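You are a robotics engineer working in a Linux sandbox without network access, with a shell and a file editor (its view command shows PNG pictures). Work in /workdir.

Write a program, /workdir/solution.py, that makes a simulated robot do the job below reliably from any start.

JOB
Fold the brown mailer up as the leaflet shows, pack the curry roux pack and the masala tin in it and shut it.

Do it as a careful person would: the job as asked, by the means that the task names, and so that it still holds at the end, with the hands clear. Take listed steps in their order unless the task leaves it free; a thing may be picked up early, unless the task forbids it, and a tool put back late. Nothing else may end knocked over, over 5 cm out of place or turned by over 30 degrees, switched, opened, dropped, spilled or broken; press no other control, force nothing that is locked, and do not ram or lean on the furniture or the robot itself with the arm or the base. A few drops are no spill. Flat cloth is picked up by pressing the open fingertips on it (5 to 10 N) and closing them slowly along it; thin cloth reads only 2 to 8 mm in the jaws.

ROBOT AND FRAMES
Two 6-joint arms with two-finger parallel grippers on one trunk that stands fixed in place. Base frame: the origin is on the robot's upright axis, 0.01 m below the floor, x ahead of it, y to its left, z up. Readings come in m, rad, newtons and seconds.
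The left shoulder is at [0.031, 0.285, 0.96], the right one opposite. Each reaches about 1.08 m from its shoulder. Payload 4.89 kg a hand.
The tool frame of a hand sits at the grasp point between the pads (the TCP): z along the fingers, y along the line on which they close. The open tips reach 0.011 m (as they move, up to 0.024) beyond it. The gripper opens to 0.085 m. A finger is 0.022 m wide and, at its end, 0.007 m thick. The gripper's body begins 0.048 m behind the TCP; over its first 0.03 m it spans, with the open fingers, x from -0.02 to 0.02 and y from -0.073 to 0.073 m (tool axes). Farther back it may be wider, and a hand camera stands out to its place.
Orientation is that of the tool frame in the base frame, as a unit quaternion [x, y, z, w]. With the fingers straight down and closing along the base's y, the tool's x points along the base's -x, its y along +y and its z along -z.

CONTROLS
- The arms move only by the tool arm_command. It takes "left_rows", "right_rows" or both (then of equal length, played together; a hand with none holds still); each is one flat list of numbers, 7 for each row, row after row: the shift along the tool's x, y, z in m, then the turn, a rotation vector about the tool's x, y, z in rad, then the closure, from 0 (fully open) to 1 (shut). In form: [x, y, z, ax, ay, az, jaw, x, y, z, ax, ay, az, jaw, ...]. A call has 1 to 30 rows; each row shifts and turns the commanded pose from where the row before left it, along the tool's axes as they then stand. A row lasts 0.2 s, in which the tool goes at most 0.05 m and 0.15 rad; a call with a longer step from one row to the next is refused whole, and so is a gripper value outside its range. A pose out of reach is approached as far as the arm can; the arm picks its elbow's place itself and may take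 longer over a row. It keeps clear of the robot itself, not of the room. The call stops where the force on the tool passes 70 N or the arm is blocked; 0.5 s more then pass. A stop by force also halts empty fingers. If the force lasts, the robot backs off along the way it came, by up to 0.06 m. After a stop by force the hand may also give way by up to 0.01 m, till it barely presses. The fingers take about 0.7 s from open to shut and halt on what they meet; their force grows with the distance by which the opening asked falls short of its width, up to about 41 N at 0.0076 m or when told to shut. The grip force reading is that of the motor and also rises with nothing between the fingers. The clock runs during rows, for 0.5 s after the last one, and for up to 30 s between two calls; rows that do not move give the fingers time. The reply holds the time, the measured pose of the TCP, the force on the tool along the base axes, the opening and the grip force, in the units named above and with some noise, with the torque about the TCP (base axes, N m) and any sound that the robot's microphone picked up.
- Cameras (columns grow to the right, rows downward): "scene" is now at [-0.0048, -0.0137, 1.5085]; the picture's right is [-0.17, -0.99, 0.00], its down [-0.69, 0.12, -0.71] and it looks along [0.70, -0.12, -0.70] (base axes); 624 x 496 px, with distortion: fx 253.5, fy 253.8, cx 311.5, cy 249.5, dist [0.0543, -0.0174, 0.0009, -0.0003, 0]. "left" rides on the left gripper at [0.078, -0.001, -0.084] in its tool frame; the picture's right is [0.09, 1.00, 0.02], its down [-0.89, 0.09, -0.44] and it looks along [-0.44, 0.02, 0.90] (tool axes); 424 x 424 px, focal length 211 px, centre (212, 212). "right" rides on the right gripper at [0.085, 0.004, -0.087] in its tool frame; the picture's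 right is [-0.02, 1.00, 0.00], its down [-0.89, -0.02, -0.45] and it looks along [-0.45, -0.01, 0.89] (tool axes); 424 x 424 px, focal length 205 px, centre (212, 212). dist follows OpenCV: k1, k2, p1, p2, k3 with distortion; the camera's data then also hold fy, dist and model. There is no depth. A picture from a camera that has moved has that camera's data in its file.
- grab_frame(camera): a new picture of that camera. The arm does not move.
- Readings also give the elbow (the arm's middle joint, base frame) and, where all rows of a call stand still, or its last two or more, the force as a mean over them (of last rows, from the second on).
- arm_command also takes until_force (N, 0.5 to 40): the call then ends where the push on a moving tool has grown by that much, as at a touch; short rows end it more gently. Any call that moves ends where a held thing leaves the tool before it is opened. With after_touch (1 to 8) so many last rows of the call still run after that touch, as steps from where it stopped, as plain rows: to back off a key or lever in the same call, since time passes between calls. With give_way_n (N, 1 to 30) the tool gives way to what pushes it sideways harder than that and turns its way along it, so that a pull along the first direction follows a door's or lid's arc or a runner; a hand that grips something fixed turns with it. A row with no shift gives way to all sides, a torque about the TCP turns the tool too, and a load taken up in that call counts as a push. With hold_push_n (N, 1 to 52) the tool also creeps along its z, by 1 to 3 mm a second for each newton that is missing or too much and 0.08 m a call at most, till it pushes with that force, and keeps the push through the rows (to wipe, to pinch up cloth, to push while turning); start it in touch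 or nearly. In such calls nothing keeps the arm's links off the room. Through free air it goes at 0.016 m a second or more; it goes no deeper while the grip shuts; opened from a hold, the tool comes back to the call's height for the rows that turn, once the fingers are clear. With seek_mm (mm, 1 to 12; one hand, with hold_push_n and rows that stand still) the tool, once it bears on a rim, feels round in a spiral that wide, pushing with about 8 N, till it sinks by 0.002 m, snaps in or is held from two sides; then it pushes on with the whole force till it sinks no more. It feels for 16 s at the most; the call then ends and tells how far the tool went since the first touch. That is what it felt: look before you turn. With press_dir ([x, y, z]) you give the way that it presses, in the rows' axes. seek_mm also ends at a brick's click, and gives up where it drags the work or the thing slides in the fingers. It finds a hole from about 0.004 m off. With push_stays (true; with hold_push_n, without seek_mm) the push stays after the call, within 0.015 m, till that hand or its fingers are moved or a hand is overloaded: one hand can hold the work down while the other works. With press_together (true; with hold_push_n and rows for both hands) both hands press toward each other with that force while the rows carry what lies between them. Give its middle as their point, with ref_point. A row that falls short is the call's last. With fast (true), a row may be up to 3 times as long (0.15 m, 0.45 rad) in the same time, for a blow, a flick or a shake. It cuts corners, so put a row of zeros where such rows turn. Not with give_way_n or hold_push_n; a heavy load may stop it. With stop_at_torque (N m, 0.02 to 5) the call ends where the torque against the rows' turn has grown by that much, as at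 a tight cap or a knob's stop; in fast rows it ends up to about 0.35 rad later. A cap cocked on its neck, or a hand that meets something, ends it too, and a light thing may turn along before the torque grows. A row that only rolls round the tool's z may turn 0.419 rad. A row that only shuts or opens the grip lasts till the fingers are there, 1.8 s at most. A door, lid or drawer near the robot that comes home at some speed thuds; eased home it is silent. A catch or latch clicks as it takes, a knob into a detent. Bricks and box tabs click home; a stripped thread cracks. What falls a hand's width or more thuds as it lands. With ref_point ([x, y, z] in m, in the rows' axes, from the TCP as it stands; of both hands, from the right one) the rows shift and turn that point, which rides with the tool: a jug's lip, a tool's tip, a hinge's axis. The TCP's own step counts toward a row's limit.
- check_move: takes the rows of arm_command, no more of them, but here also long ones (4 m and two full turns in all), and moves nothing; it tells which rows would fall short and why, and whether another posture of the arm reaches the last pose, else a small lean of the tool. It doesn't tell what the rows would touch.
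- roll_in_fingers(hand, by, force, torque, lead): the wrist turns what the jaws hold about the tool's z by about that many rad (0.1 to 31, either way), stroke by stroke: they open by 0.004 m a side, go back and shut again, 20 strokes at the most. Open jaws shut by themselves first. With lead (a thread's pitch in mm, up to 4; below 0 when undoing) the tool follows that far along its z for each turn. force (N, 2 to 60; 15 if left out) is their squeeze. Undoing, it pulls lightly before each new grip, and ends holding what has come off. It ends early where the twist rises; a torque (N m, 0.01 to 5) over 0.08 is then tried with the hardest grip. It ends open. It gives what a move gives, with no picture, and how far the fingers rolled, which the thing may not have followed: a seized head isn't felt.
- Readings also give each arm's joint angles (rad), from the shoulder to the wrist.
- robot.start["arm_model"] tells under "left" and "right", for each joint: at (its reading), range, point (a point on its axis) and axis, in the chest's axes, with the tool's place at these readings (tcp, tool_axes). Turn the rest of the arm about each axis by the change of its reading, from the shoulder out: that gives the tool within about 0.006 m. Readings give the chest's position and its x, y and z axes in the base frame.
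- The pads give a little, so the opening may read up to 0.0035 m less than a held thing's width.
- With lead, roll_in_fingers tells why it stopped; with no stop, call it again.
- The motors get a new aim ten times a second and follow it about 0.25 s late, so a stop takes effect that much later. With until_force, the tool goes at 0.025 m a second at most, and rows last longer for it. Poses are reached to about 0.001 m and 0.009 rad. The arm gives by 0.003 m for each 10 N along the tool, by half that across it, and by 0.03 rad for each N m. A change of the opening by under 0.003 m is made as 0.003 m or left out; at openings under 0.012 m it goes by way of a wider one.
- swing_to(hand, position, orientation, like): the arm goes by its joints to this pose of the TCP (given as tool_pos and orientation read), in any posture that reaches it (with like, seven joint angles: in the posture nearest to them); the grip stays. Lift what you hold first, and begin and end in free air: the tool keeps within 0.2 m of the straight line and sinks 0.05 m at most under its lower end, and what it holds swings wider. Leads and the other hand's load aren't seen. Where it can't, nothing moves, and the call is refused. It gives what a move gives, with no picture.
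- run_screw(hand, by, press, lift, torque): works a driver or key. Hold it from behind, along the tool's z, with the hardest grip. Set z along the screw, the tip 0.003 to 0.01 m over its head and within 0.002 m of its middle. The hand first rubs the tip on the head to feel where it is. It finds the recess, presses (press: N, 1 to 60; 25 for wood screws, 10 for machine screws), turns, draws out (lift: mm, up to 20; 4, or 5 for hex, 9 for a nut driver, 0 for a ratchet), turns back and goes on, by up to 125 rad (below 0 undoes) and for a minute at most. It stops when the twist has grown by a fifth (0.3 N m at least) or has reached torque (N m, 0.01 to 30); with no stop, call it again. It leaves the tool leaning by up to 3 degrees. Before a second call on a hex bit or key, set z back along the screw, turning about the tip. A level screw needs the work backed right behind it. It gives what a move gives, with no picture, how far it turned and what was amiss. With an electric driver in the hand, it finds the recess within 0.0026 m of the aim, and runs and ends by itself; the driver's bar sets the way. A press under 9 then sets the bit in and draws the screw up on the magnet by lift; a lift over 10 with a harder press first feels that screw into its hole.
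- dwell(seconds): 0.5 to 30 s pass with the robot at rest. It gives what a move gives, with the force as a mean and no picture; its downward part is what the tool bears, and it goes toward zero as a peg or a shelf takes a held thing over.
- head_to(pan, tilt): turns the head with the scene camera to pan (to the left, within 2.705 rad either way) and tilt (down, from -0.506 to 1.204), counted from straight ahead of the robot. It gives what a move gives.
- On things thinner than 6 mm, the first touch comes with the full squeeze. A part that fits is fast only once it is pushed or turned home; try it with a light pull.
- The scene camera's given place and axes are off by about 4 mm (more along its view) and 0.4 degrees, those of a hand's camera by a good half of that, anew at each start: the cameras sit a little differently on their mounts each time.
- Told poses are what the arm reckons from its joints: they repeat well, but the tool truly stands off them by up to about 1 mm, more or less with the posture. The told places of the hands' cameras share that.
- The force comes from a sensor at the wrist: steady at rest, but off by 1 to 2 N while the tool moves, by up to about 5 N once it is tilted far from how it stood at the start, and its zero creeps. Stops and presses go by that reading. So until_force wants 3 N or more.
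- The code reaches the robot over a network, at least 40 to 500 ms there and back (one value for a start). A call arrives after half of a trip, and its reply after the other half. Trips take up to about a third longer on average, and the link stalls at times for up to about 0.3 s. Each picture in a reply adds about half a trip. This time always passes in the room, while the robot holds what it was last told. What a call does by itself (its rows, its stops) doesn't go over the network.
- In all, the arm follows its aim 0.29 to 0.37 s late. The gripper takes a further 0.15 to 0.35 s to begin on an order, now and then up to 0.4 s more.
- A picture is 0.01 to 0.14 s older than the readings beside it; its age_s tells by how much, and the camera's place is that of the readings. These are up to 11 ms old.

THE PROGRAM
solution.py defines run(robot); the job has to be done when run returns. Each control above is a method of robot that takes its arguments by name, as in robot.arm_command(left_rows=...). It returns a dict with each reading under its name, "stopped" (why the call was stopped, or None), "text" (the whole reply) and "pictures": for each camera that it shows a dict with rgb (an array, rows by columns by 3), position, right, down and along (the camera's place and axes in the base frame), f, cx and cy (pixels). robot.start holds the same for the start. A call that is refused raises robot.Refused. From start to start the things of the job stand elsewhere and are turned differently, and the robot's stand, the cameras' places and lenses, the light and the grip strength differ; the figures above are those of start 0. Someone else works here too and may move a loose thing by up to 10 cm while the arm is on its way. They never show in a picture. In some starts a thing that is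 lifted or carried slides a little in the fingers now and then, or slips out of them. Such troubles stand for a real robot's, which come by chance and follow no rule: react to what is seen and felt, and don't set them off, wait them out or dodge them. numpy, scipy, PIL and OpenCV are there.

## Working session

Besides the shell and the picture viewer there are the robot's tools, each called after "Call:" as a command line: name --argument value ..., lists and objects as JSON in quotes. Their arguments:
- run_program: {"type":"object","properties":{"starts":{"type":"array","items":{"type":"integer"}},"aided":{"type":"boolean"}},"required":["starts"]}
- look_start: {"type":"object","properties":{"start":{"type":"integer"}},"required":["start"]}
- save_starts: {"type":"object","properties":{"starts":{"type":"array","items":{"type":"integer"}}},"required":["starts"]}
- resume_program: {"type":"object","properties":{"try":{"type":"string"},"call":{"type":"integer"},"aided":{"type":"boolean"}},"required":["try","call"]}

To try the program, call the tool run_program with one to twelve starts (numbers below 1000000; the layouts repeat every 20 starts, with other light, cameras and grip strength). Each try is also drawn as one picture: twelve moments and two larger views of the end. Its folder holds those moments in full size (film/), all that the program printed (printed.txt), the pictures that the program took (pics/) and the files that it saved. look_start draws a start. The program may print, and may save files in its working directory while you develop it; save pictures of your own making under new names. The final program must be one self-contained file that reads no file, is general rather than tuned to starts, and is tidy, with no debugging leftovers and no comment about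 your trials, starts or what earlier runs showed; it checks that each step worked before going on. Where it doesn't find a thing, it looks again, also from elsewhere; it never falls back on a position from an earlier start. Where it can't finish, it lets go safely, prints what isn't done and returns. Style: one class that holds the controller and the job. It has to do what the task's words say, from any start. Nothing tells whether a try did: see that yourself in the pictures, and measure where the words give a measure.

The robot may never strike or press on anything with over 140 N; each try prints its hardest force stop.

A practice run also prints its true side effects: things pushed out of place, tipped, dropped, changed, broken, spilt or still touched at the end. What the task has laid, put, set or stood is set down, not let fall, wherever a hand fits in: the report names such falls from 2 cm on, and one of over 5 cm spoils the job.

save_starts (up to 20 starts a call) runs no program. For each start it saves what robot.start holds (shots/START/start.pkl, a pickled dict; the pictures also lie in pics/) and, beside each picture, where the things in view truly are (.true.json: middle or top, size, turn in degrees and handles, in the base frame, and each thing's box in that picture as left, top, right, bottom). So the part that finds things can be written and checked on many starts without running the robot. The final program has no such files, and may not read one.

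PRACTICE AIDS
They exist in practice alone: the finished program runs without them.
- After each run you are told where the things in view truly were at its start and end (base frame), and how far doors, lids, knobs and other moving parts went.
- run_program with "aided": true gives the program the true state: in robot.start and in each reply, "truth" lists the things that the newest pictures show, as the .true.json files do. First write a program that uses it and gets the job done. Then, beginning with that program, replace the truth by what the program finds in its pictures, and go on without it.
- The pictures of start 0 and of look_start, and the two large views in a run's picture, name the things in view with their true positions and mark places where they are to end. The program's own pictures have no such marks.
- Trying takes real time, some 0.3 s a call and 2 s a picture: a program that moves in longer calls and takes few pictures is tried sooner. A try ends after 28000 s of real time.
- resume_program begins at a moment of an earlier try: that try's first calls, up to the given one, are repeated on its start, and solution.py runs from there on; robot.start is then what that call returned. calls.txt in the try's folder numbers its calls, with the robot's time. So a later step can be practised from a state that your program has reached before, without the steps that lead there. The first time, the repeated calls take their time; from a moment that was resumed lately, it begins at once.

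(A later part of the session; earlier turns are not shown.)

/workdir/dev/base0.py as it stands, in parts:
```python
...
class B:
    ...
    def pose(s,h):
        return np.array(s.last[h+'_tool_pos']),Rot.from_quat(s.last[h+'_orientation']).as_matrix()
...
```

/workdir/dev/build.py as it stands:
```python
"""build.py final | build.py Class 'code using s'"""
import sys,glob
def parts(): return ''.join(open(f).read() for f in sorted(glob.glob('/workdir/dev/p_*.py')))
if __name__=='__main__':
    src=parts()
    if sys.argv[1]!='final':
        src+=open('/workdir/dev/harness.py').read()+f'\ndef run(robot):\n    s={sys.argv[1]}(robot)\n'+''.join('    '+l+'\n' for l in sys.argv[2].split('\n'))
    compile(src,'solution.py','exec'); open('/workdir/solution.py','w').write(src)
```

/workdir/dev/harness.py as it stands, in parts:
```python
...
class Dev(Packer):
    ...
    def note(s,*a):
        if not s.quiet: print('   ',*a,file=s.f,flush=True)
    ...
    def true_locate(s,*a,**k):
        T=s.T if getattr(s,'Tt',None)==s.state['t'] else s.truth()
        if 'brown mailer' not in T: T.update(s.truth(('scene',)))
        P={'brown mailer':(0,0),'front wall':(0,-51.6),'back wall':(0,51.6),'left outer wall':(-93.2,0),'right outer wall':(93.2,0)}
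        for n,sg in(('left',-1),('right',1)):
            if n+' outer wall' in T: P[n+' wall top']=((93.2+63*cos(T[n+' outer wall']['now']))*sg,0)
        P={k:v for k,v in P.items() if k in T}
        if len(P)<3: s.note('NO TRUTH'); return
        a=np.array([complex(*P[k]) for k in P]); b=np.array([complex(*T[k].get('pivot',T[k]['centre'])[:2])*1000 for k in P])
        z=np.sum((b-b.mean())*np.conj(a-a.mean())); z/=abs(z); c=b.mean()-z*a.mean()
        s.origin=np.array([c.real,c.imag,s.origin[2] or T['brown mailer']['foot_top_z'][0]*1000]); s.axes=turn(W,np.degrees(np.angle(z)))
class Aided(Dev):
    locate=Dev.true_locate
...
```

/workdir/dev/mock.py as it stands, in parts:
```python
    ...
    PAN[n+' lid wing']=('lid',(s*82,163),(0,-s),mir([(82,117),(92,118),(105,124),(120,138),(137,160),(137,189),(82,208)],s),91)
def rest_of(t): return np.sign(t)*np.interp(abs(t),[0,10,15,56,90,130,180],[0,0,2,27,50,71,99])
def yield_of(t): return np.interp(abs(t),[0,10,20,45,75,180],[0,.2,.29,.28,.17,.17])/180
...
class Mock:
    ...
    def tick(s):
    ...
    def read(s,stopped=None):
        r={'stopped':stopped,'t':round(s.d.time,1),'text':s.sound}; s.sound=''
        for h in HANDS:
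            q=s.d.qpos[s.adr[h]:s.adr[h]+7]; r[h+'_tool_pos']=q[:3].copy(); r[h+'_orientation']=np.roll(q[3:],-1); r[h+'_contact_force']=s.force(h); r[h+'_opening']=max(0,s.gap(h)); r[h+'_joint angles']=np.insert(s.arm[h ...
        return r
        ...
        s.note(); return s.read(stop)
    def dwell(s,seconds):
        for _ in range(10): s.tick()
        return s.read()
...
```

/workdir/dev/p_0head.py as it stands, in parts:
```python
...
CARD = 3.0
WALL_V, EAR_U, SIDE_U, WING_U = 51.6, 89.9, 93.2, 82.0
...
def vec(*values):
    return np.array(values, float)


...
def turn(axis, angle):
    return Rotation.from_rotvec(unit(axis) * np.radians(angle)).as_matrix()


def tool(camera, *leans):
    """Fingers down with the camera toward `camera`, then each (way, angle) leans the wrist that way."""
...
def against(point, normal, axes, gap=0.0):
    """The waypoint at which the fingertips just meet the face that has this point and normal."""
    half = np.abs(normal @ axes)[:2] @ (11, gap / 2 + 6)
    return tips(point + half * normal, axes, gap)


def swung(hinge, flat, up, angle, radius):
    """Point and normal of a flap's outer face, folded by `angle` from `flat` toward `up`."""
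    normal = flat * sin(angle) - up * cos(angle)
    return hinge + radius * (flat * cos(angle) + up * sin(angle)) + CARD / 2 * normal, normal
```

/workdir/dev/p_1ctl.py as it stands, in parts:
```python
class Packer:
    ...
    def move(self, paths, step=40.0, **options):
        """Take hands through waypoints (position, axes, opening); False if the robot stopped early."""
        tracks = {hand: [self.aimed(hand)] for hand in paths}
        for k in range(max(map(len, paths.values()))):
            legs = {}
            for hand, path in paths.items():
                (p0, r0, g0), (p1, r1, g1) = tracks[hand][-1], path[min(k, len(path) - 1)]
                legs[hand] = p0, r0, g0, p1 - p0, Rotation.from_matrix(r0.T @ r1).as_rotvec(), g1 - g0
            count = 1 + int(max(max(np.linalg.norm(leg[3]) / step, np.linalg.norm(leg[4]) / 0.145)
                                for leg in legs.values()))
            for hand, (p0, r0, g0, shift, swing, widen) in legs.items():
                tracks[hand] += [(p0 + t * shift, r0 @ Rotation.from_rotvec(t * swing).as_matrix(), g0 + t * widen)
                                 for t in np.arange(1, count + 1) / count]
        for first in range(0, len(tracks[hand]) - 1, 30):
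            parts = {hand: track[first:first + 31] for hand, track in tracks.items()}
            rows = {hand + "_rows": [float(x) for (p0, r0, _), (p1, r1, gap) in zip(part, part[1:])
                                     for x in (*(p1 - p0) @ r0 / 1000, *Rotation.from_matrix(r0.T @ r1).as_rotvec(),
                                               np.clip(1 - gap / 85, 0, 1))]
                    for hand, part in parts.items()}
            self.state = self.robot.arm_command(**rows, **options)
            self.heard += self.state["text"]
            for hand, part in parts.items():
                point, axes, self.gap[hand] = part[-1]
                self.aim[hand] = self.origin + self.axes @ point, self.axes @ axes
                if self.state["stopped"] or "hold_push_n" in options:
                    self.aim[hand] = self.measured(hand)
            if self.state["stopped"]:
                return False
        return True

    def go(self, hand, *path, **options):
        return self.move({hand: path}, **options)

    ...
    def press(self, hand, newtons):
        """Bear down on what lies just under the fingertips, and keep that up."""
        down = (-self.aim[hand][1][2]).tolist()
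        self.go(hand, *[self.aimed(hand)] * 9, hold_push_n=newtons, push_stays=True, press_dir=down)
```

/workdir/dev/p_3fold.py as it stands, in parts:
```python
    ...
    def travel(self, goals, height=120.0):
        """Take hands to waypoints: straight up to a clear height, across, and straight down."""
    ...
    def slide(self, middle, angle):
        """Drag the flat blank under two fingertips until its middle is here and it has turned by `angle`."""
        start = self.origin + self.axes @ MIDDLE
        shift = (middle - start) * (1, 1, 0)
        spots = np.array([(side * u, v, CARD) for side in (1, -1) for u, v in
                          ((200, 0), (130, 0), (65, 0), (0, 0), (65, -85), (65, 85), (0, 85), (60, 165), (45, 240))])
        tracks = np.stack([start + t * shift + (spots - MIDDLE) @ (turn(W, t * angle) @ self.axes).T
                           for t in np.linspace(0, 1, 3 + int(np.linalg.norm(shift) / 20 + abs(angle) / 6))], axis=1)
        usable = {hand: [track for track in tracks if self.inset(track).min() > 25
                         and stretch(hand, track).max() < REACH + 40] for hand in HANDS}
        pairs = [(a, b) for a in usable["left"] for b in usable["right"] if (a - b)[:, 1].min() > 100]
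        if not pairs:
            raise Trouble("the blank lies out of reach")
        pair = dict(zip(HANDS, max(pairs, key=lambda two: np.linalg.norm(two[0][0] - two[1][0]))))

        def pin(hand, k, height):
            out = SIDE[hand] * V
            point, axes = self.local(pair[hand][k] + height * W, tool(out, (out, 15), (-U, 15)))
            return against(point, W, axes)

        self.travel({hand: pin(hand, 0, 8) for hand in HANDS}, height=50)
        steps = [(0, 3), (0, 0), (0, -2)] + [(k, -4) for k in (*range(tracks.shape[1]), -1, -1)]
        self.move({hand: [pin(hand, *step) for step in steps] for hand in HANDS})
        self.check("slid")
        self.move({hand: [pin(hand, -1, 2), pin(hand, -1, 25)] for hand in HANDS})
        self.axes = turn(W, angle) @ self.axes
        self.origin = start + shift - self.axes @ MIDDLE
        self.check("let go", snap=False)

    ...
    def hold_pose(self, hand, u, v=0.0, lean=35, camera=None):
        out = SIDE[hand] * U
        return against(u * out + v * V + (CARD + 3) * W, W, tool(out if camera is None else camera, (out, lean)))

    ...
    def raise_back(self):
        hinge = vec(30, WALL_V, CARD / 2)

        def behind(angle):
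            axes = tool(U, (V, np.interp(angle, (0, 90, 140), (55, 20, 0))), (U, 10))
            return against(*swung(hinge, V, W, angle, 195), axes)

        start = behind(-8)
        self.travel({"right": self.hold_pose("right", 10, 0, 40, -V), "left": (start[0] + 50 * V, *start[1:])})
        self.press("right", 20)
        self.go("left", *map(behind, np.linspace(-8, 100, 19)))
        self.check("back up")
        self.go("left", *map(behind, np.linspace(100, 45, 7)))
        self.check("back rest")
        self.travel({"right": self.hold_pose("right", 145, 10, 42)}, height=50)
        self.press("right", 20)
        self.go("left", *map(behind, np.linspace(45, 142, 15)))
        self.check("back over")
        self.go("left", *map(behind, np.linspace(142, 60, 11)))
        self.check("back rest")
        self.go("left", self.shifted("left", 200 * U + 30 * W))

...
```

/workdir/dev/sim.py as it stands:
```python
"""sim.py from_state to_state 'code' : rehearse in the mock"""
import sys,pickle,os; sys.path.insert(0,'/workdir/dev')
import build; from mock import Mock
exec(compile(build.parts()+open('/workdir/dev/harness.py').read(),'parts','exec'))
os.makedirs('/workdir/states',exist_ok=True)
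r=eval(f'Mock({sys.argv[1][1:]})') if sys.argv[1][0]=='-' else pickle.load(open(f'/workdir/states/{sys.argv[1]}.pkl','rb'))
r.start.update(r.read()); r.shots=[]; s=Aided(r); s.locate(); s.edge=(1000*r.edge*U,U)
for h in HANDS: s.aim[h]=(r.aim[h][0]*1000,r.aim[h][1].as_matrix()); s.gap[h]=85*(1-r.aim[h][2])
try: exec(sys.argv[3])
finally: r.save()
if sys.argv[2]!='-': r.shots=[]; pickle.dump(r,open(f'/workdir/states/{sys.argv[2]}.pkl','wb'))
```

Call:
run_program --starts '[7,6,17]' --aided true

```text
start 7: the program ran to its end; ended at 153 s after 109 calls; force stops 0; side effects: order box is still touched; picture: runs/008_start7/film.png
truly, at the start (base frame, m): brown mailer middle [0.753, 0.076, 0.742], turned -86.0 degrees; curry roux pack middle [0.983, 0.39, 0.75], turned 91.0 degrees; brown mailer inside top [0.757, 0.077, 0.744], turned -86.0 degrees; masala tin middle [0.907, -0.109, 0.749], turned -24.0 degrees; brown mailer right inner wall middle [0.767, -0.117, 0.742], turned to -0.0 degrees (shut 90.0, open 0.0); brown mailer right wall top middle [0.764, -0.083, 0.742], turned to -0.0 degrees (shut 90.0, open 0.0); brown mailer left inner wall middle [0.738, 0.27, 0.742], turned to -0.0 degrees (shut 90.0, open 0.0); brown mailer right front ear middle [0.679, -0.042, 0.742], turned to -0.0 degrees (shut 90.0, open 0.0); brown mailer right outer wall middle [0.762, -0.048, 0.742], turned to -0.0 degrees (shut 90.0, open 0.0); brown mailer left wall top middle [0.741, 0.236, 0.742], turned to -0.0 degrees (shut 90.0, open 0.0); brown mailer left front ear middle [0.663, 0.183, 0.742], turned to -0.0 degrees (shut 90.0, open 0.0); brown mailer left outer wall middle [0.744, 0.201, 0.742], turned to -0.0 degrees (shut 90.0, open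 0.0); brown mailer right back ear middle [0.842, -0.03, 0.742], turned to 0.0 degrees (shut 90.0, open 0.0); brown mailer left back ear middle [0.826, 0.195, 0.742], turned to 0.0 degrees (shut 90.0, open 0.0); brown mailer front wall middle [0.67, 0.07, 0.742], turned to 0.0 degrees (shut 90.0, open 0.0); brown mailer right lid wing middle [0.924, -0.016, 0.742], turned to 0.0 degrees (shut 90.0, open 0.0)
truly, at the end (base frame, m): brown mailer middle [0.72, 0.014, 0.742], turned 91.0 degrees; curry roux pack middle [0.983, 0.39, 0.75], turned 91.0 degrees; brown mailer inside top [0.716, 0.014, 0.744], turned 91.0 degrees; masala tin middle [0.907, -0.109, 0.749], turned -24.0 degrees; brown mailer back wall middle [0.637, 0.013, 0.742], turned to 0.0 degrees (shut 90.0, open 0.0); brown mailer front wall middle [0.803, 0.015, 0.742], turned to 0.0 degrees (shut 90.0, open 0.0); brown mailer left outer wall middle [0.722, -0.111, 0.742], turned to 0.0 degrees (shut 90.0, open 0.0); brown mailer left back ear middle [0.64, -0.1, 0.742], turned to 0.0 degrees (shut 90.0, open 0.0); brown mailer right outer wall middle [0.718, 0.139, 0.742], turned to 0.0 degrees (shut 90.0, open 0.0); brown mailer right back ear middle [0.637, 0.125, 0.742], turned to 0.1 degrees (shut 90.0, open 0.0); brown mailer left front ear middle [0.804, -0.097, 0.742], turned to 0.1 degrees (shut 90.0, open 0.0); brown mailer right front ear middle [0.8, 0.128, 0.742], turned to 0.2 degrees (shut 90.0, open 0.0); brown mailer lid middle [0.556, 0.011, 0.742], turned to -0.2 degrees (shut 90.0, open 0.0); brown mailer left wall top middle [0.723, -0.146, 0.742], turned to 0.5 degrees (shut 90.0, open 0.0); brown mailer left lid wing middle [0.558, -0.094, 0.742], turned to 0.0 degrees (shut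 90.0, open 0.0); brown mailer right wall top middle [0.718, 0.174, 0.742], turned to -0.0 degrees (shut 90.0, open 0.0)
truly, parts that move: brown mailer right inner wall turns from 90 (shut) to 0 (open) degrees: -0 at the start, -0 to 0.1 on the way, 0 at the end; brown mailer right wall top turns from 90 (shut) to 0 (open) degrees: -0 at the start, -0.1 to -0 on the way, -0 at the end; brown mailer left inner wall turns from 90 (shut) to 0 (open) degrees: -0 at the start, -0 to -0 on the way, -0 at the end; brown mailer right front ear turns from 90 (shut) to 0 (open) degrees: -0 at the start, -0 to 0.2 on the way, 0.2 at the end; brown mailer right outer wall turns from 90 (shut) to 0 (open) degrees: -0 at the start, -0 to -0 on the way, 0 at the end; brown mailer left wall top turns from 90 (shut) to 0 (open) degrees: -0 at the start, -0 to 0.5 on the way, 0.5 at the end; brown mailer left front ear turns from 90 (shut) to 0 (open) degrees: -0 at the start, -0 to 0.1 on the way, 0.1 at the end; brown mailer left outer wall turns from 90 (shut) to 0 (open) degrees: -0 at the start, -0 to -0 on the way, 0 at the end

start 6: the program ran to its end; ended at 97 s after 60 calls; force stops 0; side effects: order box is still touched; picture: runs/008_start6/film.png
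truly, at the start (base frame, m): brown mailer middle [0.781, -0.068, 0.736], turned 97.0 degrees; curry roux pack middle [1.017, 0.334, 0.744], turned -8.0 degrees; brown mailer inside top [0.777, -0.069, 0.738], turned 97.0 degrees; masala tin middle [0.876, -0.341, 0.744], turned 128.0 degrees; brown mailer left lid wing middle [0.63, -0.191, 0.736], turned to 0.0 degrees (shut 90.0, open 0.0); brown mailer left back ear middle [0.713, -0.189, 0.736], turned to 0.0 degrees (shut 90.0, open 0.0); brown mailer left wall top middle [0.799, -0.227, 0.736], turned to -0.0 degrees (shut 90.0, open 0.0); brown mailer left inner wall middle [0.803, -0.261, 0.736], turned to -0.0 degrees (shut 90.0, open 0.0); brown mailer left outer wall middle [0.795, -0.192, 0.736], turned to -0.0 degrees (shut 90.0, open 0.0); brown mailer lid middle [0.618, -0.087, 0.736], turned to -0.0 degrees (shut 90.0, open 0.0); brown mailer back wall middle [0.698, -0.078, 0.736], turned to -0.0 degrees (shut 90.0, open 0.0); brown mailer tuck flap middle [0.541, -0.096, 0.736], turned to -0.0 degrees (shut 90.0, open 0.0); brown mailer left front ear middle [0.875, -0.171, 0.736], turned to -0.0 degrees (shut 90.0, open 0.0); brown mailer front wall middle [0.863, -0.059, 0.736], turned to 0.0 degrees (shut 90.0, open 0.0); brown mailer right lid wing middle [0.606, 0.018, 0.736], turned to 0.0 degrees (shut 90.0, open 0.0); brown mailer right back ear middle [0.687, 0.034, 0.736], turned to 0.0 degrees (shut 90.0, open 0.0)
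truly, at the end (base frame, m): brown mailer middle [0.753, -0.006, 0.736], turned 92.0 degrees; curry roux pack middle [1.017, 0.334, 0.744], turned -8.0 degrees; brown mailer inside top [0.749, -0.006, 0.738], turned 92.0 degrees; brown mailer back wall middle [0.669, -0.009, 0.736], turned to 0.0 degrees (shut 90.0, open 0.0); brown mailer front wall middle [0.835, -0.003, 0.736], turned to 0.0 degrees (shut 90.0, open 0.0); brown mailer left outer wall middle [0.758, -0.131, 0.736], turned to 0.0 degrees (shut 90.0, open 0.0); brown mailer left back ear middle [0.676, -0.122, 0.736], turned to 0.0 degrees (shut 90.0, open 0.0); brown mailer right outer wall middle [0.748, 0.119, 0.736], turned to 0.0 degrees (shut 90.0, open 0.0); brown mailer right front ear middle [0.83, 0.11, 0.736], turned to 0.0 degrees (shut 90.0, open 0.0); brown mailer left front ear middle [0.839, -0.115, 0.736], turned to 0.0 degrees (shut 90.0, open 0.0); brown mailer right back ear middle [0.667, 0.103, 0.736], turned to 0.0 degrees (shut 90.0, open 0.0); brown mailer lid middle [0.588, -0.013, 0.736], turned to -0.2 degrees (shut 90.0, open 0.0); brown mailer left wall top middle [0.759, -0.166, 0.736], turned to 0.3 degrees (shut 90.0, open 0.0); brown mailer left lid wing middle [0.593, -0.118, 0.736], turned to 0.0 degrees (shut 90.0, open 0.0); brown mailer right wall top middle [0.746, 0.154, 0.736], turned to -0.0 degrees (shut 90.0, open 0.0); brown mailer left inner wall middle [0.76, -0.2, 0.737], turned to 0.0 degrees (shut 90.0, open 0.0)
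truly, parts that move: brown mailer left lid wing turns from 90 (shut) to 0 (open) degrees: 0 at the start, 0 to 0 on the way, 0 at the end; brown mailer left back ear turns from 90 (shut) to 0 (open) degrees: 0 at the start, 0 to 0 on the way, 0 at the end; brown mailer left wall top turns from 90 (shut) to 0 (open) degrees: -0 at the start, -0 to 0.3 on the way, 0.3 at the end; brown mailer left inner wall turns from 90 (shut) to 0 (open) degrees: -0 at the start, -0 to -0 on the way, 0 at the end; brown mailer left outer wall turns from 90 (shut) to 0 (open) degrees: -0 at the start, -0 to -0 on the way, 0 at the end; brown mailer lid turns from 90 (shut) to 0 (open) degrees: -0 at the start, -0.2 to -0 on the way, -0.2 at the end; brown mailer back wall turns from 90 (shut) to 0 (open) degrees: -0 at the start, -0 to -0 on the way, 0 at the end; brown mailer tuck flap turns from 90 (shut) to 0 (open) degrees: -0 at the start, -0 to -0 on the way, -0 at the end

start 17: the program crashed; ended at 0 s after 2 calls; force stops 0; side effects: none; picture: runs/008_start17/film.png
truly, at the start (base frame, m): brown mailer middle [0.859, 0.063, 0.749], turned 86.0 degrees; curry roux pack middle [1.03, 0.409, 0.756], turned 180.0 degrees; brown mailer inside top [0.855, 0.063, 0.75], turned 86.0 degrees; masala tin middle [0.954, -0.317, 0.757], turned 0.0 degrees; onion jar middle [0.314, 0.951, 0.771], turned -91.0 degrees
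truly, at the end (base frame, m): brown mailer middle [0.859, 0.063, 0.749], turned 86.0 degrees; curry roux pack middle [1.03, 0.409, 0.756], turned 180.0 degrees; brown mailer inside top [0.855, 0.063, 0.75], turned 86.0 degrees; masala tin middle [0.954, -0.317, 0.757], turned 0.0 degrees; onion jar middle [0.314, 0.951, 0.771], turned -91.0 degrees
Traceback (most recent call last):
  File "solution.py", line 399, in run
    s.setup(); s.raise_back(); s.raise_front()
    ~~~~~~~^^
  File "solution.py", line 393, in setup
    s.slide(s.edge[0]+90*n+60*V,0); s.locate()
    ~~~~~~~^^^^^^^^^^^^^^^^^^^^^^^
  File "solution.py", line 196, in slide
    raise Trouble("the blank lies out of reach")
<run_path>.Trouble: the blank lies out of reach
```

```bash
cd /workdir; for d in $(ls -d runs/* | tail -3); do echo $d; cat $d/log.txt | cut -c1-220; done
```

```text
runs/008_start17
    NO TRUTH
    frame [0. 0. 0.] 0.0
runs/008_start6
    frame [781.  -68.1 735. ] 96.6605619996569
[8.4] slid:  | [64.1 22.7  1. ] yaw -5 tilt 0 Fl [-3.1  0.4  6.6] Fr [-1.7  1.   6.4] gaps 0.0 0.0
[10.0] let go:  | [-8.1 -6.6  1. ] yaw 1 tilt 0 Fl [-0.7  0.3  0. ] Fr [0.  0.8 0.7] gaps 0.0 0.0
    t 14.4 TEXT ["left hand out of reach, approached as far as the arm can: row 16 (row 16: the arm would meet the robot's body; short by 0.032 m and 0.0 rad)"]
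[21.9] back up:  | [0. 0. 1.] yaw 0 tilt 0 Fl [-0.4  0.2  0.1] Fr [-0.1  6.1 19. ] gaps 0.0 0.0
[25.4] back rest:  | [0. 0. 1.] yaw 0 tilt 0 Fl [-0.4 -0.5  0.3] Fr [-0.2  6.8 21.2] gaps 0.0 0.0
[35.9] back over:  | [0. 0. 1.] yaw 0 tilt 0 Fl [-0.1  0.   0.4] Fr [ 1.7  6.6 19.4] gaps 0.0 0.0
[39.3] back rest:  | [-0. -1.  1.] yaw 0 tilt 0 Fl [-0.4 -0.3  0.6] Fr [ 1.2  6.  19.1] gaps 0.0 0.0
    push 13 [  55.6 -100.3   95.5] [-0.2  0.1  0.2]
    peeled [0.  0.  0.1]
[83.9] front peeled:  | [-0.  -0.4  1. ] yaw 0 tilt 0 Fl [-0.2 -0.1  0.3] Fr [-0.5  8.7 39. ] gaps 0.0 0.0
[87.1] released:  | [-0.  -0.4  1. ] yaw 0 tilt 0 Fl [0.  0.2 0.5] Fr [-0.5  8.4 38.8] gaps 0.0 0.0
[93.1] front over:  | [-0.  -0.6  1. ] yaw 0 tilt 0 Fl [-0.7  0.1  0.8] Fr [-0.5  7.8 38.9] gaps 0.0 0.0
[96.2] front rest:  | [-0.  -0.6  1. ] yaw 0 tilt 0 Fl [-0.3  0.5  0.3] Fr [-0.5  7.7 38.8] gaps 0.0 0.0
runs/008_start7
    frame [752.6  76.5 741. ] -85.84992067639357
[7.6] slid:  | [  7.7 -79.3   1. ] yaw -1 tilt 0 Fl [-1.1  2.3  4.6] Fr [1.2 2.8 5.6] gaps 0.0 0.0
[9.2] let go:  | [-0.5 22.9  1. ] yaw -1 tilt 0 Fl [ 1.3  0.3 -0.1] Fr [ 0.7  0.4 -0.5] gaps 0.0 0.0
[17.3] slid:  | [ 0.9 -1.5  1. ] yaw 43 tilt 0 Fl [1.  3.1 5.7] Fr [ 2.3 -1.4  6.1] gaps 0.0 0.0
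[18.9] let go:  | [-15.3  30.2   1. ] yaw -17 tilt 0 Fl [ 0.3 -0.3 -0.3] Fr [ 0.3 -0.8 -0.6] gaps 0.0 0.0
[25.9] slid:  | [31.4  2.7  1. ] yaw 27 tilt 0 Fl [2.4 1.3 2.5] Fr [-0.  -3.4  6. ] gaps 0.0 0.0
[27.6] let go:  | [ 5.4 18.1  1. ] yaw -18 tilt 0 Fl [ 0.4 -0.4 -0.1] Fr [ 0.2 -0.9 -0.1] gaps 0.0 0.0
[34.9] slid:  | [-0.7 -2.6  1. ] yaw 35 tilt 0 Fl [3.3 1.  5.6] Fr [ 0.4 -2.9  4.8] gaps 0.0 0.0
[36.5] let go:  | [-10.7  18.2   1. ] yaw -19 tilt 0 Fl [-0.  -0.9 -0.2] Fr [-0.5 -0.8 -0.5] gaps 0.0 0.0
[43.0] slid:  | [14.3 -9.4  1. ] yaw 24 tilt 0 Fl [3.4 0.5 6.1] Fr [-3.4 -1.4  5.4] gaps 0.0 0.0
[44.6] let go:  | [-10.5   6.2   1. ] yaw -12 tilt 0 Fl [-0.  -0.9 -0.2] Fr [-0.9 -0.8 -0.4] gaps 0.0 0.0
[51.6] slid:  | [57.6 13.7  1. ] yaw 23 tilt 0 Fl [ 0.7 -1.9  2. ] Fr [-3.4 -1.6  7.3] gaps 0.0 0.0
[53.3] let go:  | [ 18.9 -15.8   1. ] yaw -26 tilt 0 Fl [-0.1 -0.4 -0.3] Fr [-0.8 -0.3 -0.4] gaps 0.0 0.0
[59.7] slid:  | [-16.4   3.8   1. ] yaw 20 tilt 0 Fl [ 2.  -2.5  5.2] Fr [-1.5  2.6  6.8] gaps 0.0 0.0
[61.4] let go:  | [ 6.3 -5.2  1. ] yaw -6 tilt 0 Fl [-0.7 -0.9 -0.4] Fr [-0.9  0.  -0.5] gaps 0.0 0.0
[66.6] slid:  | [-58.6  11.5   1. ] yaw 5 tilt 0 Fl [ 2.  -2.5  5.4] Fr [0.8 0.5 5.3] gaps 0.0 0.0
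[68.2] let go:  | [ 9.  -3.3  1. ] yaw -1 tilt 0 Fl [-0.1 -0.7 -0.9] Fr [-0.9 -0.1 -0.3] gaps 0.0 0.0
    t 72.5 TEXT ["left hand out of reach, approached as far as the arm can: row 15 (row 15: the arm would meet the robot's body; short by 0.005 m and 0.0 rad)"]
[79.9] back up:  | [ 0.4 -0.6  1. ] yaw 0 tilt 0 Fl [ 0.1 -0.4  0. ] Fr [-2.1  6.2 19.4] gaps 0.0 0.0
[83.4] back rest:  | [ 0.4 -0.6  1. ] yaw 0 tilt 0 Fl [-0.7 -1.9  0.6] Fr [-1.8  2.6 20.4] gaps 0.0 0.0
[93.7] back over:  | [ 0.4 -0.6  1. ] yaw 0 tilt 0 Fl [ 0.2  0.2 -0.3] Fr [ 1.1  6.2 19.8] gaps 0.0 0.0
[97.2] back rest:  | [ 0.4 -0.6  1. ] yaw 0 tilt 0 Fl [-0.3 -0.3  0.4] Fr [ 0.6  4.8 18.8] gaps 0.0 0.0
    push 13 [ 54.9 -99.7  98.6] [ 0.1  0.2 -0.5]
    peeled [ 0.1 -0.1 -0.7]
[140.4] front peeled:  | [-0.1 -1.4  1. ] yaw 0 tilt 0 Fl [-0.4 -0.4 -0.5] Fr [-2.8  8.1 39.9] gaps 0.0 0.0
[143.7] released:  | [-0.1 -1.4  1. ] yaw 0 tilt 0 Fl [ 0.   0.3 -0.5] Fr [-2.6  8.1 40.1] gaps 0.0 0.0
[149.7] front over:  | [0.  0.3 1. ] yaw 0 tilt 0 Fl [-0.3 -0.2 -0.3] Fr [-0.2  6.7 39.8] gaps 0.0 0.0
[152.8] front rest:  | [0.  0.3 1. ] yaw 0 tilt 0 Fl [-0.3  0.3 -0.3] Fr [-0.6  6.8 39.7] gaps 0.0 0.0
```

```bash
cd /workdir && python3 - <<'E'
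s=open('dev/p_1ctl.py').read()
s=s.replace('''            for hand, part in parts.items():
                point, axes, self.gap''','''            short = self.state["stopped"] or "out of reach" in self.state["text"]
            for hand, part in parts.items():
                point, axes, self.gap''').replace('''if self.state["stopped"] or "hold_push_n" in options''','''if short or "hold_push_n" in options''').replace('''            if self.state["stopped"]:
                return False''','''            if short:
                return False''')
open('dev/p_1ctl.py','w').write(s)
s=open('dev/p_3fold.py').read()
s=s.replace('''[(0, 3), (0, 0), (0, -2)] + [(k, -4) for''','''[(0, 2), (0, -2), (0, -5), (0, -7)] + [(k, -7) for''').replace('(*range(tracks.shape[1]), -1, -1)','(0, *range(tracks.shape[1]), -1, -1)')
s=s.replace('''        hinge = vec(30, WALL_V, CARD / 2)

        def behind(angle):
            axes = tool(U, (V, np.interp(angle, (0, 90, 140), (55, 20, 0))), (U, 10))
            return against(*swung(hinge, V, W, angle, 195), axes)

        start = behind(-8)
        self.travel({"right": self.hold_pose("right", 10, 0, 40, -V), "left": (start[0] + 50 * V, *start[1:])})
        self.press("right", 20)
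        self.go("left", *map(behind, np.linspace(-8, 100, 19)))''','''        hinge = vec(58, WALL_V, CARD / 2)

        def behind(angle):
            axes = tool(V, (U, np.interp(angle, (0, 90), (45, 25))), (V, np.interp(angle, (0, 50, 140), (5, 25, 0))))
            return against(*swung(hinge, V, W, angle, 185), axes)

        start = behind(-9)
        self.travel({"right": self.hold_pose("right", 10, -5, 40, -V), "left": (start[0] + 45 * U, *start[1:])})
        self.press("right", 20)
        self.go("left", *map(behind, np.linspace(-9, 100, 19)))''')
s=s.replace("np.linspace(100, 45, 7)","np.linspace(100, 35, 7)").replace("np.linspace(45, 142, 15)","np.linspace(35, 142, 15)")
open('dev/p_3fold.py','w').write(s)
s=open('dev/harness.py').read()
s=s.replace("if len(P)<3: s.note('NO TRUTH'); return","""if len(P)<3:
            s.note('LITTLE TRUTH')
            if 'brown mailer' in T:
                m=T['brown mailer']; s.origin=vec(m['centre'][0]*1000,m['centre'][1]*1000,s.origin[2] or m['foot_top_z'][0]*1000); s.axes=turn(W,m['yaw'])
            return""")
open('dev/harness.py','w').write(s)
E
python3 dev/sim.py a7 b7 's.raise_back()' | grep -v "^ *{";  python3 dev/build.py Aided 's.setup(); s.raise_back(); s.raise_front()'
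```

```text
[42.5] back up: B=92 lid=11 lw=-15 tuck=7 | [-0.5 -1.2  1.6] yaw 3 tilt 0 Fl [3.9 5.1 0.6] Fr [-1.2 -6.2 20.2] gaps 0.2 0.0
        l+pad|tuck flap:5 l-follower|tuck flap:1 l-pad|tuck flap:3 r+pad|base:21 rbody|llid wing:5 {'arms': 298, 'left LOW': 60}
[44.2] back rest: B=47 lid=0 lw=-0 tuck=-0 | [-0.3 -0.8  1.5] yaw 3 tilt 0 Fl [0. 0. 0.] Fr [-1.2 -4.4 20. ] gaps 0.0 0.0
        l+pad|tuck flap:5 r+pad|base:21 rbody|llid wing:4 {'arms': 298}
[52.5] back over: B=135 lbe=-1 rbe=-1 lid=10 tuck=2 | [-0.3 -0.9  1.5] yaw 3 tilt 0 Fl [0.2 0.6 1.1] Fr [ 0.1 -0.  20.5] gaps 0.0 0.0
        l+pad|tuck flap:1 lBear|base:9 louter|lBear:4 r+pad|louter:13 r-pad|louter:13 rBear|base:9 router|rBear:4 {'arms': 350}
[54.9] back rest: B=71 lbe=-0 rbe=-0 lid=0 tuck=-0 | [-0.3 -1.   1.5] yaw 3 tilt 0 Fl [0. 0. 0.] Fr [ 0.1  0.1 20.7] gaps 0.0 0.0
        l+pad|tuck flap:2 lBear|base:9 louter|lBear:4 r+pad|louter:11 r-pad|louter:11 rBear|base:9 router|rBear:4 {'arms': 389}
```

```bash
cd /workdir && sed -i 's/self.hold_pose("right", 10, -5, 40, -V)/self.hold_pose("right", 0, -15, 38, -V)/; s/np.linspace(-9, 100, 19)/np.linspace(-9, 90, 18)/; s/np.linspace(100, 35, 7)/np.linspace(90, 30, 7)/; s/np.linspace(35, 142, 15)/np.linspace(30, 142, 16)/' dev/p_3fold.py; python3 dev/sim.py a7 b7 's.raise_back()' | grep -v "^ *{" | head -3;  python3 dev/build.py Aided 's.setup(); s.raise_back(); s.raise_front()'
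```

```text
[42.3] back up: B=88 lid=7 tuck=1 | [-3.2  1.   1.5] yaw 6 tilt 0 Fl [0.7 1.  0.2] Fr [-4.1  1.7 20.2] gaps 0.0 0.0
        l+pad|tuck flap:2 l-follower|tuck flap:5 l-pad|tuck flap:7 r+pad|base:24 {'arms': 298, 'left LOW': 60}
[44.0] back rest: B=45 lid=0 tuck=-0 | [-2.9  0.9  1.5] yaw 6 tilt 0 Fl [0. 0. 0.] Fr [-3.3  1.3 20.2] gaps 0.0 0.0
```

Call:
run_program --starts '[6,17]' --aided true

```text
start 6: the program ran to its end; ended at 83 s after 51 calls; force stops 0; side effects: order box is still touched; picture: runs/009_start6/film.png
truly, at the start (base frame, m): brown mailer middle [0.781, -0.068, 0.736], turned 97.0 degrees; curry roux pack middle [1.017, 0.334, 0.744], turned -8.0 degrees; brown mailer inside top [0.777, -0.069, 0.738], turned 97.0 degrees; masala tin middle [0.876, -0.341, 0.744], turned 128.0 degrees; brown mailer left lid wing middle [0.63, -0.191, 0.736], turned to 0.0 degrees (shut 90.0, open 0.0); brown mailer left back ear middle [0.713, -0.189, 0.736], turned to 0.0 degrees (shut 90.0, open 0.0); brown mailer left wall top middle [0.799, -0.227, 0.736], turned to -0.0 degrees (shut 90.0, open 0.0); brown mailer left inner wall middle [0.803, -0.261, 0.736], turned to -0.0 degrees (shut 90.0, open 0.0); brown mailer left outer wall middle [0.795, -0.192, 0.736], turned to -0.0 degrees (shut 90.0, open 0.0); brown mailer lid middle [0.618, -0.087, 0.736], turned to -0.0 degrees (shut 90.0, open 0.0); brown mailer back wall middle [0.698, -0.078, 0.736], turned to -0.0 degrees (shut 90.0, open 0.0); brown mailer tuck flap middle [0.541, -0.096, 0.736], turned to -0.0 degrees (shut 90.0, open 0.0); brown mailer left front ear middle [0.875, -0.171, 0.736], turned to -0.0 degrees (shut 90.0, open 0.0); brown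 mailer front wall middle [0.863, -0.059, 0.736], turned to 0.0 degrees (shut 90.0, open 0.0); brown mailer right lid wing middle [0.606, 0.018, 0.736], turned to 0.0 degrees (shut 90.0, open 0.0); brown mailer right back ear middle [0.687, 0.034, 0.736], turned to 0.0 degrees (shut 90.0, open 0.0)
truly, at the end (base frame, m): brown mailer middle [0.753, -0.008, 0.736], turned 94.0 degrees; curry roux pack middle [1.017, 0.334, 0.744], turned -8.0 degrees; brown mailer inside top [0.749, -0.009, 0.738], turned 94.0 degrees; masala tin middle [0.876, -0.341, 0.744], turned 128.0 degrees; brown mailer back wall middle [0.69, -0.013, 0.765], turned to 67.1 degrees (shut 90.0, open 0.0); brown mailer right front ear middle [0.807, 0.109, 0.764], turned to 0.0 degrees (shut 90.0, open 0.0); brown mailer front wall middle [0.816, -0.003, 0.765], turned to 69.0 degrees (shut 90.0, open 0.0); brown mailer left back ear middle [0.699, -0.125, 0.764], turned to -1.3 degrees (shut 90.0, open 0.0); brown mailer lid middle [0.659, -0.016, 0.841], turned to 1.2 degrees (shut 90.0, open 0.0); brown mailer left outer wall middle [0.763, -0.133, 0.736], turned to 0.0 degrees (shut 90.0, open 0.0); brown mailer right outer wall middle [0.744, 0.116, 0.736], turned to 0.0 degrees (shut 90.0, open 0.0); brown mailer right back ear middle [0.681, 0.099, 0.764], turned to -1.2 degrees (shut 90.0, open 0.0); brown mailer right wall top middle [0.741, 0.151, 0.736], turned to 0.0 degrees (shut 90.0, open 0.0); brown mailer left lid wing middle [0.667, -0.12, 0.841], turned to 0.0 degrees (shut 90.0, open 0.0); brown mailer left wall top middle [0.766, -0.168, 0.736], turned to 0.3 degrees (shut 90.0, open 0.0); brown mailer right lid wing middle [0.651, 0.089, 0.841], turned to 0.0 degrees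 (shut 90.0, open 0.0)
truly, parts that move: brown mailer left lid wing turns from 90 (shut) to 0 (open) degrees: 0 at the start, 0 to 0 on the way, 0 at the end; brown mailer left back ear turns from 90 (shut) to 0 (open) degrees: 0 at the start, -1.3 to 0 on the way, -1.3 at the end; brown mailer left wall top turns from 90 (shut) to 0 (open) degrees: -0 at the start, -0 to 0.3 on the way, 0.3 at the end; brown mailer left inner wall turns from 90 (shut) to 0 (open) degrees: -0 at the start, -0 to 0.1 on the way, 0 at the end; brown mailer left outer wall turns from 90 (shut) to 0 (open) degrees: -0 at the start, -0 to -0 on the way, 0 at the end; brown mailer lid turns from 90 (shut) to 0 (open) degrees: -0 at the start, -0.4 to 10.1 on the way, 1.2 at the end; brown mailer back wall turns from 90 (shut) to 0 (open) degrees: -0 at the start, -0 to 135.3 on the way, 67.1 at the end; brown mailer tuck flap turns from 90 (shut) to 0 (open) degrees: -0 at the start, -0 to 2.8 on the way, 1.4 at the end

start 17: the program ran to its end; ended at 79 s after 50 calls; force stops 0; side effects: order box is still touched; picture: runs/009_start17/film.png
truly, at the start (base frame, m): brown mailer middle [0.859, 0.063, 0.749], turned 86.0 degrees; curry roux pack middle [1.03, 0.409, 0.756], turned 180.0 degrees; brown mailer inside top [0.855, 0.063, 0.75], turned 86.0 degrees; masala tin middle [0.954, -0.317, 0.757], turned 0.0 degrees; onion jar middle [0.314, 0.951, 0.771], turned -91.0 degrees
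truly, at the end (base frame, m): brown mailer middle [0.815, 0.004, 0.749], turned 91.0 degrees; curry roux pack middle [1.03, 0.409, 0.756], turned 180.0 degrees; brown mailer inside top [0.811, 0.004, 0.75], turned 91.0 degrees; brown mailer back wall middle [0.751, 0.003, 0.778], turned to 66.4 degrees (shut 90.0, open 0.0); brown mailer right front ear middle [0.876, 0.117, 0.777], turned to 0.0 degrees (shut 90.0, open 0.0); brown mailer front wall middle [0.878, 0.005, 0.778], turned to 68.6 degrees (shut 90.0, open 0.0); brown mailer left back ear middle [0.752, -0.109, 0.776], turned to -1.4 degrees (shut 90.0, open 0.0); brown mailer lid middle [0.719, 0.003, 0.853], turned to 1.2 degrees (shut 90.0, open 0.0); brown mailer left outer wall middle [0.817, -0.121, 0.749], turned to 0.0 degrees (shut 90.0, open 0.0); brown mailer right outer wall middle [0.813, 0.129, 0.749], turned to 0.0 degrees (shut 90.0, open 0.0); brown mailer left front ear middle [0.879, -0.108, 0.777], turned to 0.1 degrees (shut 90.0, open 0.0); brown mailer right back ear middle [0.75, 0.116, 0.776], turned to -1.4 degrees (shut 90.0, open 0.0); brown mailer right wall top middle [0.813, 0.164, 0.749], turned to -0.0 degrees (shut 90.0, open 0.0); brown mailer left lid wing middle [0.721, -0.102, 0.853], turned to 0.0 degrees (shut 90.0, open 0.0); brown mailer left wall top middle [0.817, -0.156, 0.749], turned to 0.3 degrees (shut 90.0, open 0.0); brown mailer right lid wing middle [0.718, 0.108, 0.853], turned to 0.0 degrees (shut 90.0, open 0.0)
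truly, parts that move: brown mailer left inner wall turns from 90 (shut) to 0 (open) degrees: -0 at the start, -0 to -0 on the way, 0 at the end; brown mailer right inner wall turns from 90 (shut) to 0 (open) degrees: -0 at the start, -0 to -0 on the way, 0 at the end; brown mailer left wall top turns from 90 (shut) to 0 (open) degrees: -0 at the start, -0 to 0.3 on the way, 0.3 at the end; brown mailer right wall top turns from 90 (shut) to 0 (open) degrees: -0 at the start, -0 to -0 on the way, -0 at the end; brown mailer left outer wall turns from 90 (shut) to 0 (open) degrees: -0 at the start, -0 to 0.1 on the way, 0 at the end; brown mailer right outer wall turns from 90 (shut) to 0 (open) degrees: -0 at the start, -0 to -0 on the way, 0 at the end; brown mailer right back ear turns from 90 (shut) to 0 (open) degrees: 0 at the start, -1.4 to 0 on the way, -1.4 at the end; brown mailer left back ear turns from 90 (shut) to 0 (open) degrees: 0 at the start, -1.5 to 0 on the way, -1.4 at the end
```

```bash
cd /workdir; for d in $(ls -d runs/* | tail -2); do echo $d; cat $d/log.txt | cut -c1-220; done
```

```text
runs/009_start17
    LITTLE TRUTH
    frame [859.  63. 747.] 86.0
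[8.6] slid:  | [-58.9  40.    2. ] yaw 2 tilt 0 Fl [ 2.6 -3.8  9.4] Fr [ 4.5 -2.  10.6] gaps 0.0 0.0
[10.0] let go:  | [ 7.1 -8.8  2. ] yaw -1 tilt 0 Fl [-0.7 -1.  -2.1] Fr [ 0.3  1.3 -0.5] gaps 0.0 0.0
[22.0] back up: B=84 lid=10 tuck=3 | [-1.4 -0.   2. ] yaw 3 tilt 0 Fl [-0.7 -0.1 -2.1] Fr [-3.8  5.  19.5] gaps 0.0 0.0
[24.6] back rest: B=36 lid=1 tuck=1 | [-1.4 -0.   2. ] yaw 3 tilt 0 Fl [-0.8 -2.  -1.9] Fr [-3.5  5.2 19.6] gaps 0.0 0.0
[35.0] back over: B=136 lfe=1 lbe=-2 lid=10 | [-1.4 -1.   2. ] yaw 3 tilt 0 Fl [-0.7 -0.4  0.3] Fr [ 0.   8.5 19.3] gaps 0.0 0.0
[39.1] back rest: B=67 rbe=-1 lid=1 | [-1.4 -1.   2. ] yaw 3 tilt 0 Fl [-0.6 -2.4 -2.4] Fr [-0.1  8.3 19.1] gaps 0.0 0.0
    push 3 [  53.6 -116.1   25.7] [-1.2 -9.1  0.2]
    peeled [ 3.5 -4.8  7. ]
[66.9] front peeled: F=81 | [-0.1 -0.4  2. ] yaw 0 tilt 0 Fl [ 3.4 -5.7  6.6] Fr [-2.9 13.8 40.3] gaps 0.0 0.0
[70.1] released: F=40 | [-0.1 -0.4  2. ] yaw 0 tilt 0 Fl [-0.  -0.5 -1.1] Fr [-2.6 13.7 40.2] gaps 0.0 0.0
[76.0] front over: F=133 lfe=0 | [-0.  -0.2  2. ] yaw 0 tilt 0 Fl [-1.  -4.6  1.1] Fr [-2.1 11.7 38.2] gaps 0.0 0.0
[78.8] front rest: F=69 | [-0.  -0.2  2. ] yaw 0 tilt 0 Fl [-0.1 -0.8 -0.6] Fr [-2.  11.5 38.2] gaps 0.0 0.0
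runs/009_start6
    frame [781.  -68.1 735. ] 96.6605619996569
[8.8] slid:  | [63.  21.9  1. ] yaw -5 tilt 0 Fl [-4.3  0.3 11. ] Fr [-5.1 -1.3 12.6] gaps 0.0 0.0
[10.4] let go:  | [-9.1 -6.5  1. ] yaw 1 tilt 0 Fl [-0.6  0.3  0.1] Fr [-0.2  1.2  1.9] gaps 0.0 0.0
[23.0] back up: B=84 lid=10 tuck=3 | [-1.2 -1.4  1. ] yaw 3 tilt 0 Fl [-0.1  1.8  0.1] Fr [-2.3  4.3 20.4] gaps 0.0 0.0
[25.6] back rest: B=37 lid=1 tuck=1 | [-1.2 -1.4  1. ] yaw 2 tilt 0 Fl [-1.1  0.7  0.4] Fr [-2.8  4.2 20.7] gaps 0.0 0.0
[36.4] back over: B=135 lfe=1 lbe=-1 lid=10 | [-1.3 -2.4  1. ] yaw 2 tilt 0 Fl [-1.   1.   1.6] Fr [ 1.3  6.6 19.6] gaps 0.0 0.0
[40.8] back rest: B=67 rbe=-1 lid=1 | [-1.3 -2.4  1. ] yaw 2 tilt 0 Fl [-0.7  0.5  0.8] Fr [ 1.1  6.1 19.6] gaps 0.0 0.0
    push 4 [  54.4 -116.2   26.2] [ -1.3 -10.2  -0.2]
    peeled [ 2.4 -4.5  7.1]
[70.7] front peeled: F=82 | [ 0.  -0.3  1. ] yaw -1 tilt 0 Fl [ 2.3 -4.5  7.5] Fr [-0.4 11.3 40.1] gaps 0.0 0.0
[73.9] released: F=41 | [ 0.  -0.3  1. ] yaw -1 tilt 0 Fl [-0.1  0.3  0.2] Fr [-0.  10.9 40. ] gaps 0.0 0.0
[80.0] front over: F=132 lfe=0 | [0.1 0.2 1. ] yaw 0 tilt 0 Fl [-0.2 -3.   1.3] Fr [-0.1 10.6 40. ] gaps 0.0 0.0
[83.0] front rest: F=69 | [0.1 0.2 1. ] yaw 0 tilt 0 Fl [-0.3  0.9  0.6] Fr [-0.2 10.1 39.9] gaps 0.0 0.0
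```

```bash
cd /workdir
python3 - <<'E'
s=open('dev/mock.py').read()
s=s.replace("    def dwell(s","""    def preset(s,tops):
        for n,t in tops.items():
            i=s.names.index(n); s.top[i]=t; s.d.qpos[s.qa[i]]=np.radians(rest_of(t)*s.keep)
        for _ in range(20): s.tick()
    def dwell(s""")
s=s.replace("[0,0,2,27,50,71,99]","[0,0,2,26,46,68,95]")
open('dev/mock.py','w').write(s)
E
python3 dev/sim.py - a 'r.preset({"front wall":132,"back wall":135}); s.travel({"right":s.hold_pose("right",0,18,35,-V),"left":(vec(65,-110,80),tool(U,(U,20)),0)}); s.press("right",40); s.check("x")'; python3 dev/sim.py a b 's.az=60; s.el=40; s.fold_ears("left"); s.az=-60; s.fold_ears("right")'
```

```text
[8.1] x: F=69 B=67 | [-1.  -0.2  1.4] yaw 0 tilt 0 Fl [0. 0. 0.] Fr [-1.2 -0.6 38.6] gaps 0.5 0.0
        r+pad|base:76 {'arms': 221}
[17.9] ear 60: F=69 B=79 rbe=58 | [ 0.  -0.2  1.5] yaw 0 tilt 0 Fl [1.4 1.8 0.1] Fr [-0.  -0.6 30.1] gaps 0.0 0.0
        l+pad|rBear:3 r+coupler|lid:1 r+pad|base:15 r-pad|base:15 {'arms': 221}
[21.1] ear over: B=56 rbe=157 | [-0.  -0.1  1.5] yaw 0 tilt 0 Fl [-1.2 -3.7  1.4] Fr [-0.2 -0.3 29.9] gaps 0.4 0.0
        l+pad|rBear:3 l-pad|rBear:3 r+pad|base:16 r-pad|base:16 {'arms': 196}
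[23.8] ear rest: B=67 rbe=82 | [-0.  -0.1  1.5] yaw 0 tilt 0 Fl [0. 0. 0.] Fr [-0.1 -0.2 30. ] gaps 0.0 0.0
        l+pad|rBear:2 l-pad|rBear:4 r+pad|base:15 r-pad|base:16 {'arms': 196}
[27.7] ear 60: F=83 rfe=56 | [0.  0.2 1.6] yaw 0 tilt 0 Fl [ 1.6 -1.8 -0.1] Fr [-0.1  0.4 30.2] gaps 0.0 0.0
        l-pad|rFear:4 r+pad|base:16 r-coupler|Fwall:1 r-pad|base:16 {'arms': 272}
[30.9] ear over: F=58 rfe=158 | [-0.   0.2  1.5] yaw 0 tilt 0 Fl [-0.8  1.8  1.4] Fr [-0.2  0.3 29.8] gaps 0.4 0.0
        l+pad|rFear:3 l-pad|rFear:2 r+pad|base:15 r-pad|base:16 {'arms': 196}
[33.6] ear rest: F=69 rfe=83 | [-0.   0.1  1.5] yaw 0 tilt 0 Fl [0. 0. 0.] Fr [-0.2  0.2 30. ] gaps 0.0 0.0
        l+pad|rFear:3 l-coupler|rBear:0 r+pad|base:16 r-pad|base:15 {'arms': 196}
[42.1] ear 60: B=81 lbe=56 | [ 0.4 -0.3  1.5] yaw 0 tilt 0 Fl [ 1.3 -0.1 30. ] Fr [-1.4  3.7  1.2] gaps 0.0 0.0
        l+pad|base:16 l-coupler|lid:2 l-pad|base:15 r-follower|lBear:42 r-pad|lBear:6 r-pad|louter:1 {'arms': 271}
[45.4] ear over: B=56 lbe=164 | [ 0.4 -0.4  1.5] yaw 0 tilt 0 Fl [ 1.2 -0.1 30.1] Fr [-2.1 -2.6  1.2] gaps 0.0 0.0
        l+pad|base:16 l-coupler|lid:0 l-pad|base:15 r+pad|lBear:4 r-pad|base:1 r-pad|lBear:3 r-pad|louter:1 {'arms': 196}
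[48.1] ear rest: B=67 lbe=86 | [ 0.3 -0.3  1.5] yaw 0 tilt 0 Fl [ 0.7 -0.  30. ] Fr [0.7 0.  0.8] gaps 0.0 0.0
        l+pad|base:16 l-pad|base:15 r+pad|lBear:2 r+pad|louter:0 r-pad|base:1 r-pad|linner:1 r-pad|louter:1 {'arms': 196}
[51.9] ear 60: F=91 lfe=54 | [ 0.5 -0.2  1.5] yaw 0 tilt 0 Fl [ 1.6  0.5 30.1] Fr [-0.9 -3.3  0.6] gaps 0.0 0.0
        l+coupler|Fwall:2 l+pad|base:16 l-pad|base:16 r+follower|lFear:8 r+pad|lFear:6 {'arms': 271}
[55.2] ear over: F=60 B=75 lfe=164 lbe=123 | [ 0.5 -0.1  1.5] yaw 0 tilt 0 Fl [ 1.4  0.4 29.9] Fr [-2.6  2.3  1.3] gaps 0.0 0.0
        l+pad|base:16 l-pad|base:15 r+coupler|lBear:1 r+pad|base:5 r+pad|lFear:3 r+pad|louter:0 r-pad|base:3 r-pad|lFear:3 {'arms': 196}
[57.9] ear rest: F=69 B=67 lfe=87 lbe=86 | [ 0.3 -0.2  1.5] yaw 0 tilt 0 Fl [ 0.9  0.2 29.9] Fr [0.8 0.  1. ] gaps 0.0 0.0
        l+pad|base:15 l-pad|base:15 r+coupler|lBear:2 r+pad|linner:1 r+pad|louter:7 r-pad|base:1 r-pad|lFear:3 r-pad|linner:0 r-pad|louter:6 {'arms': 196}
```

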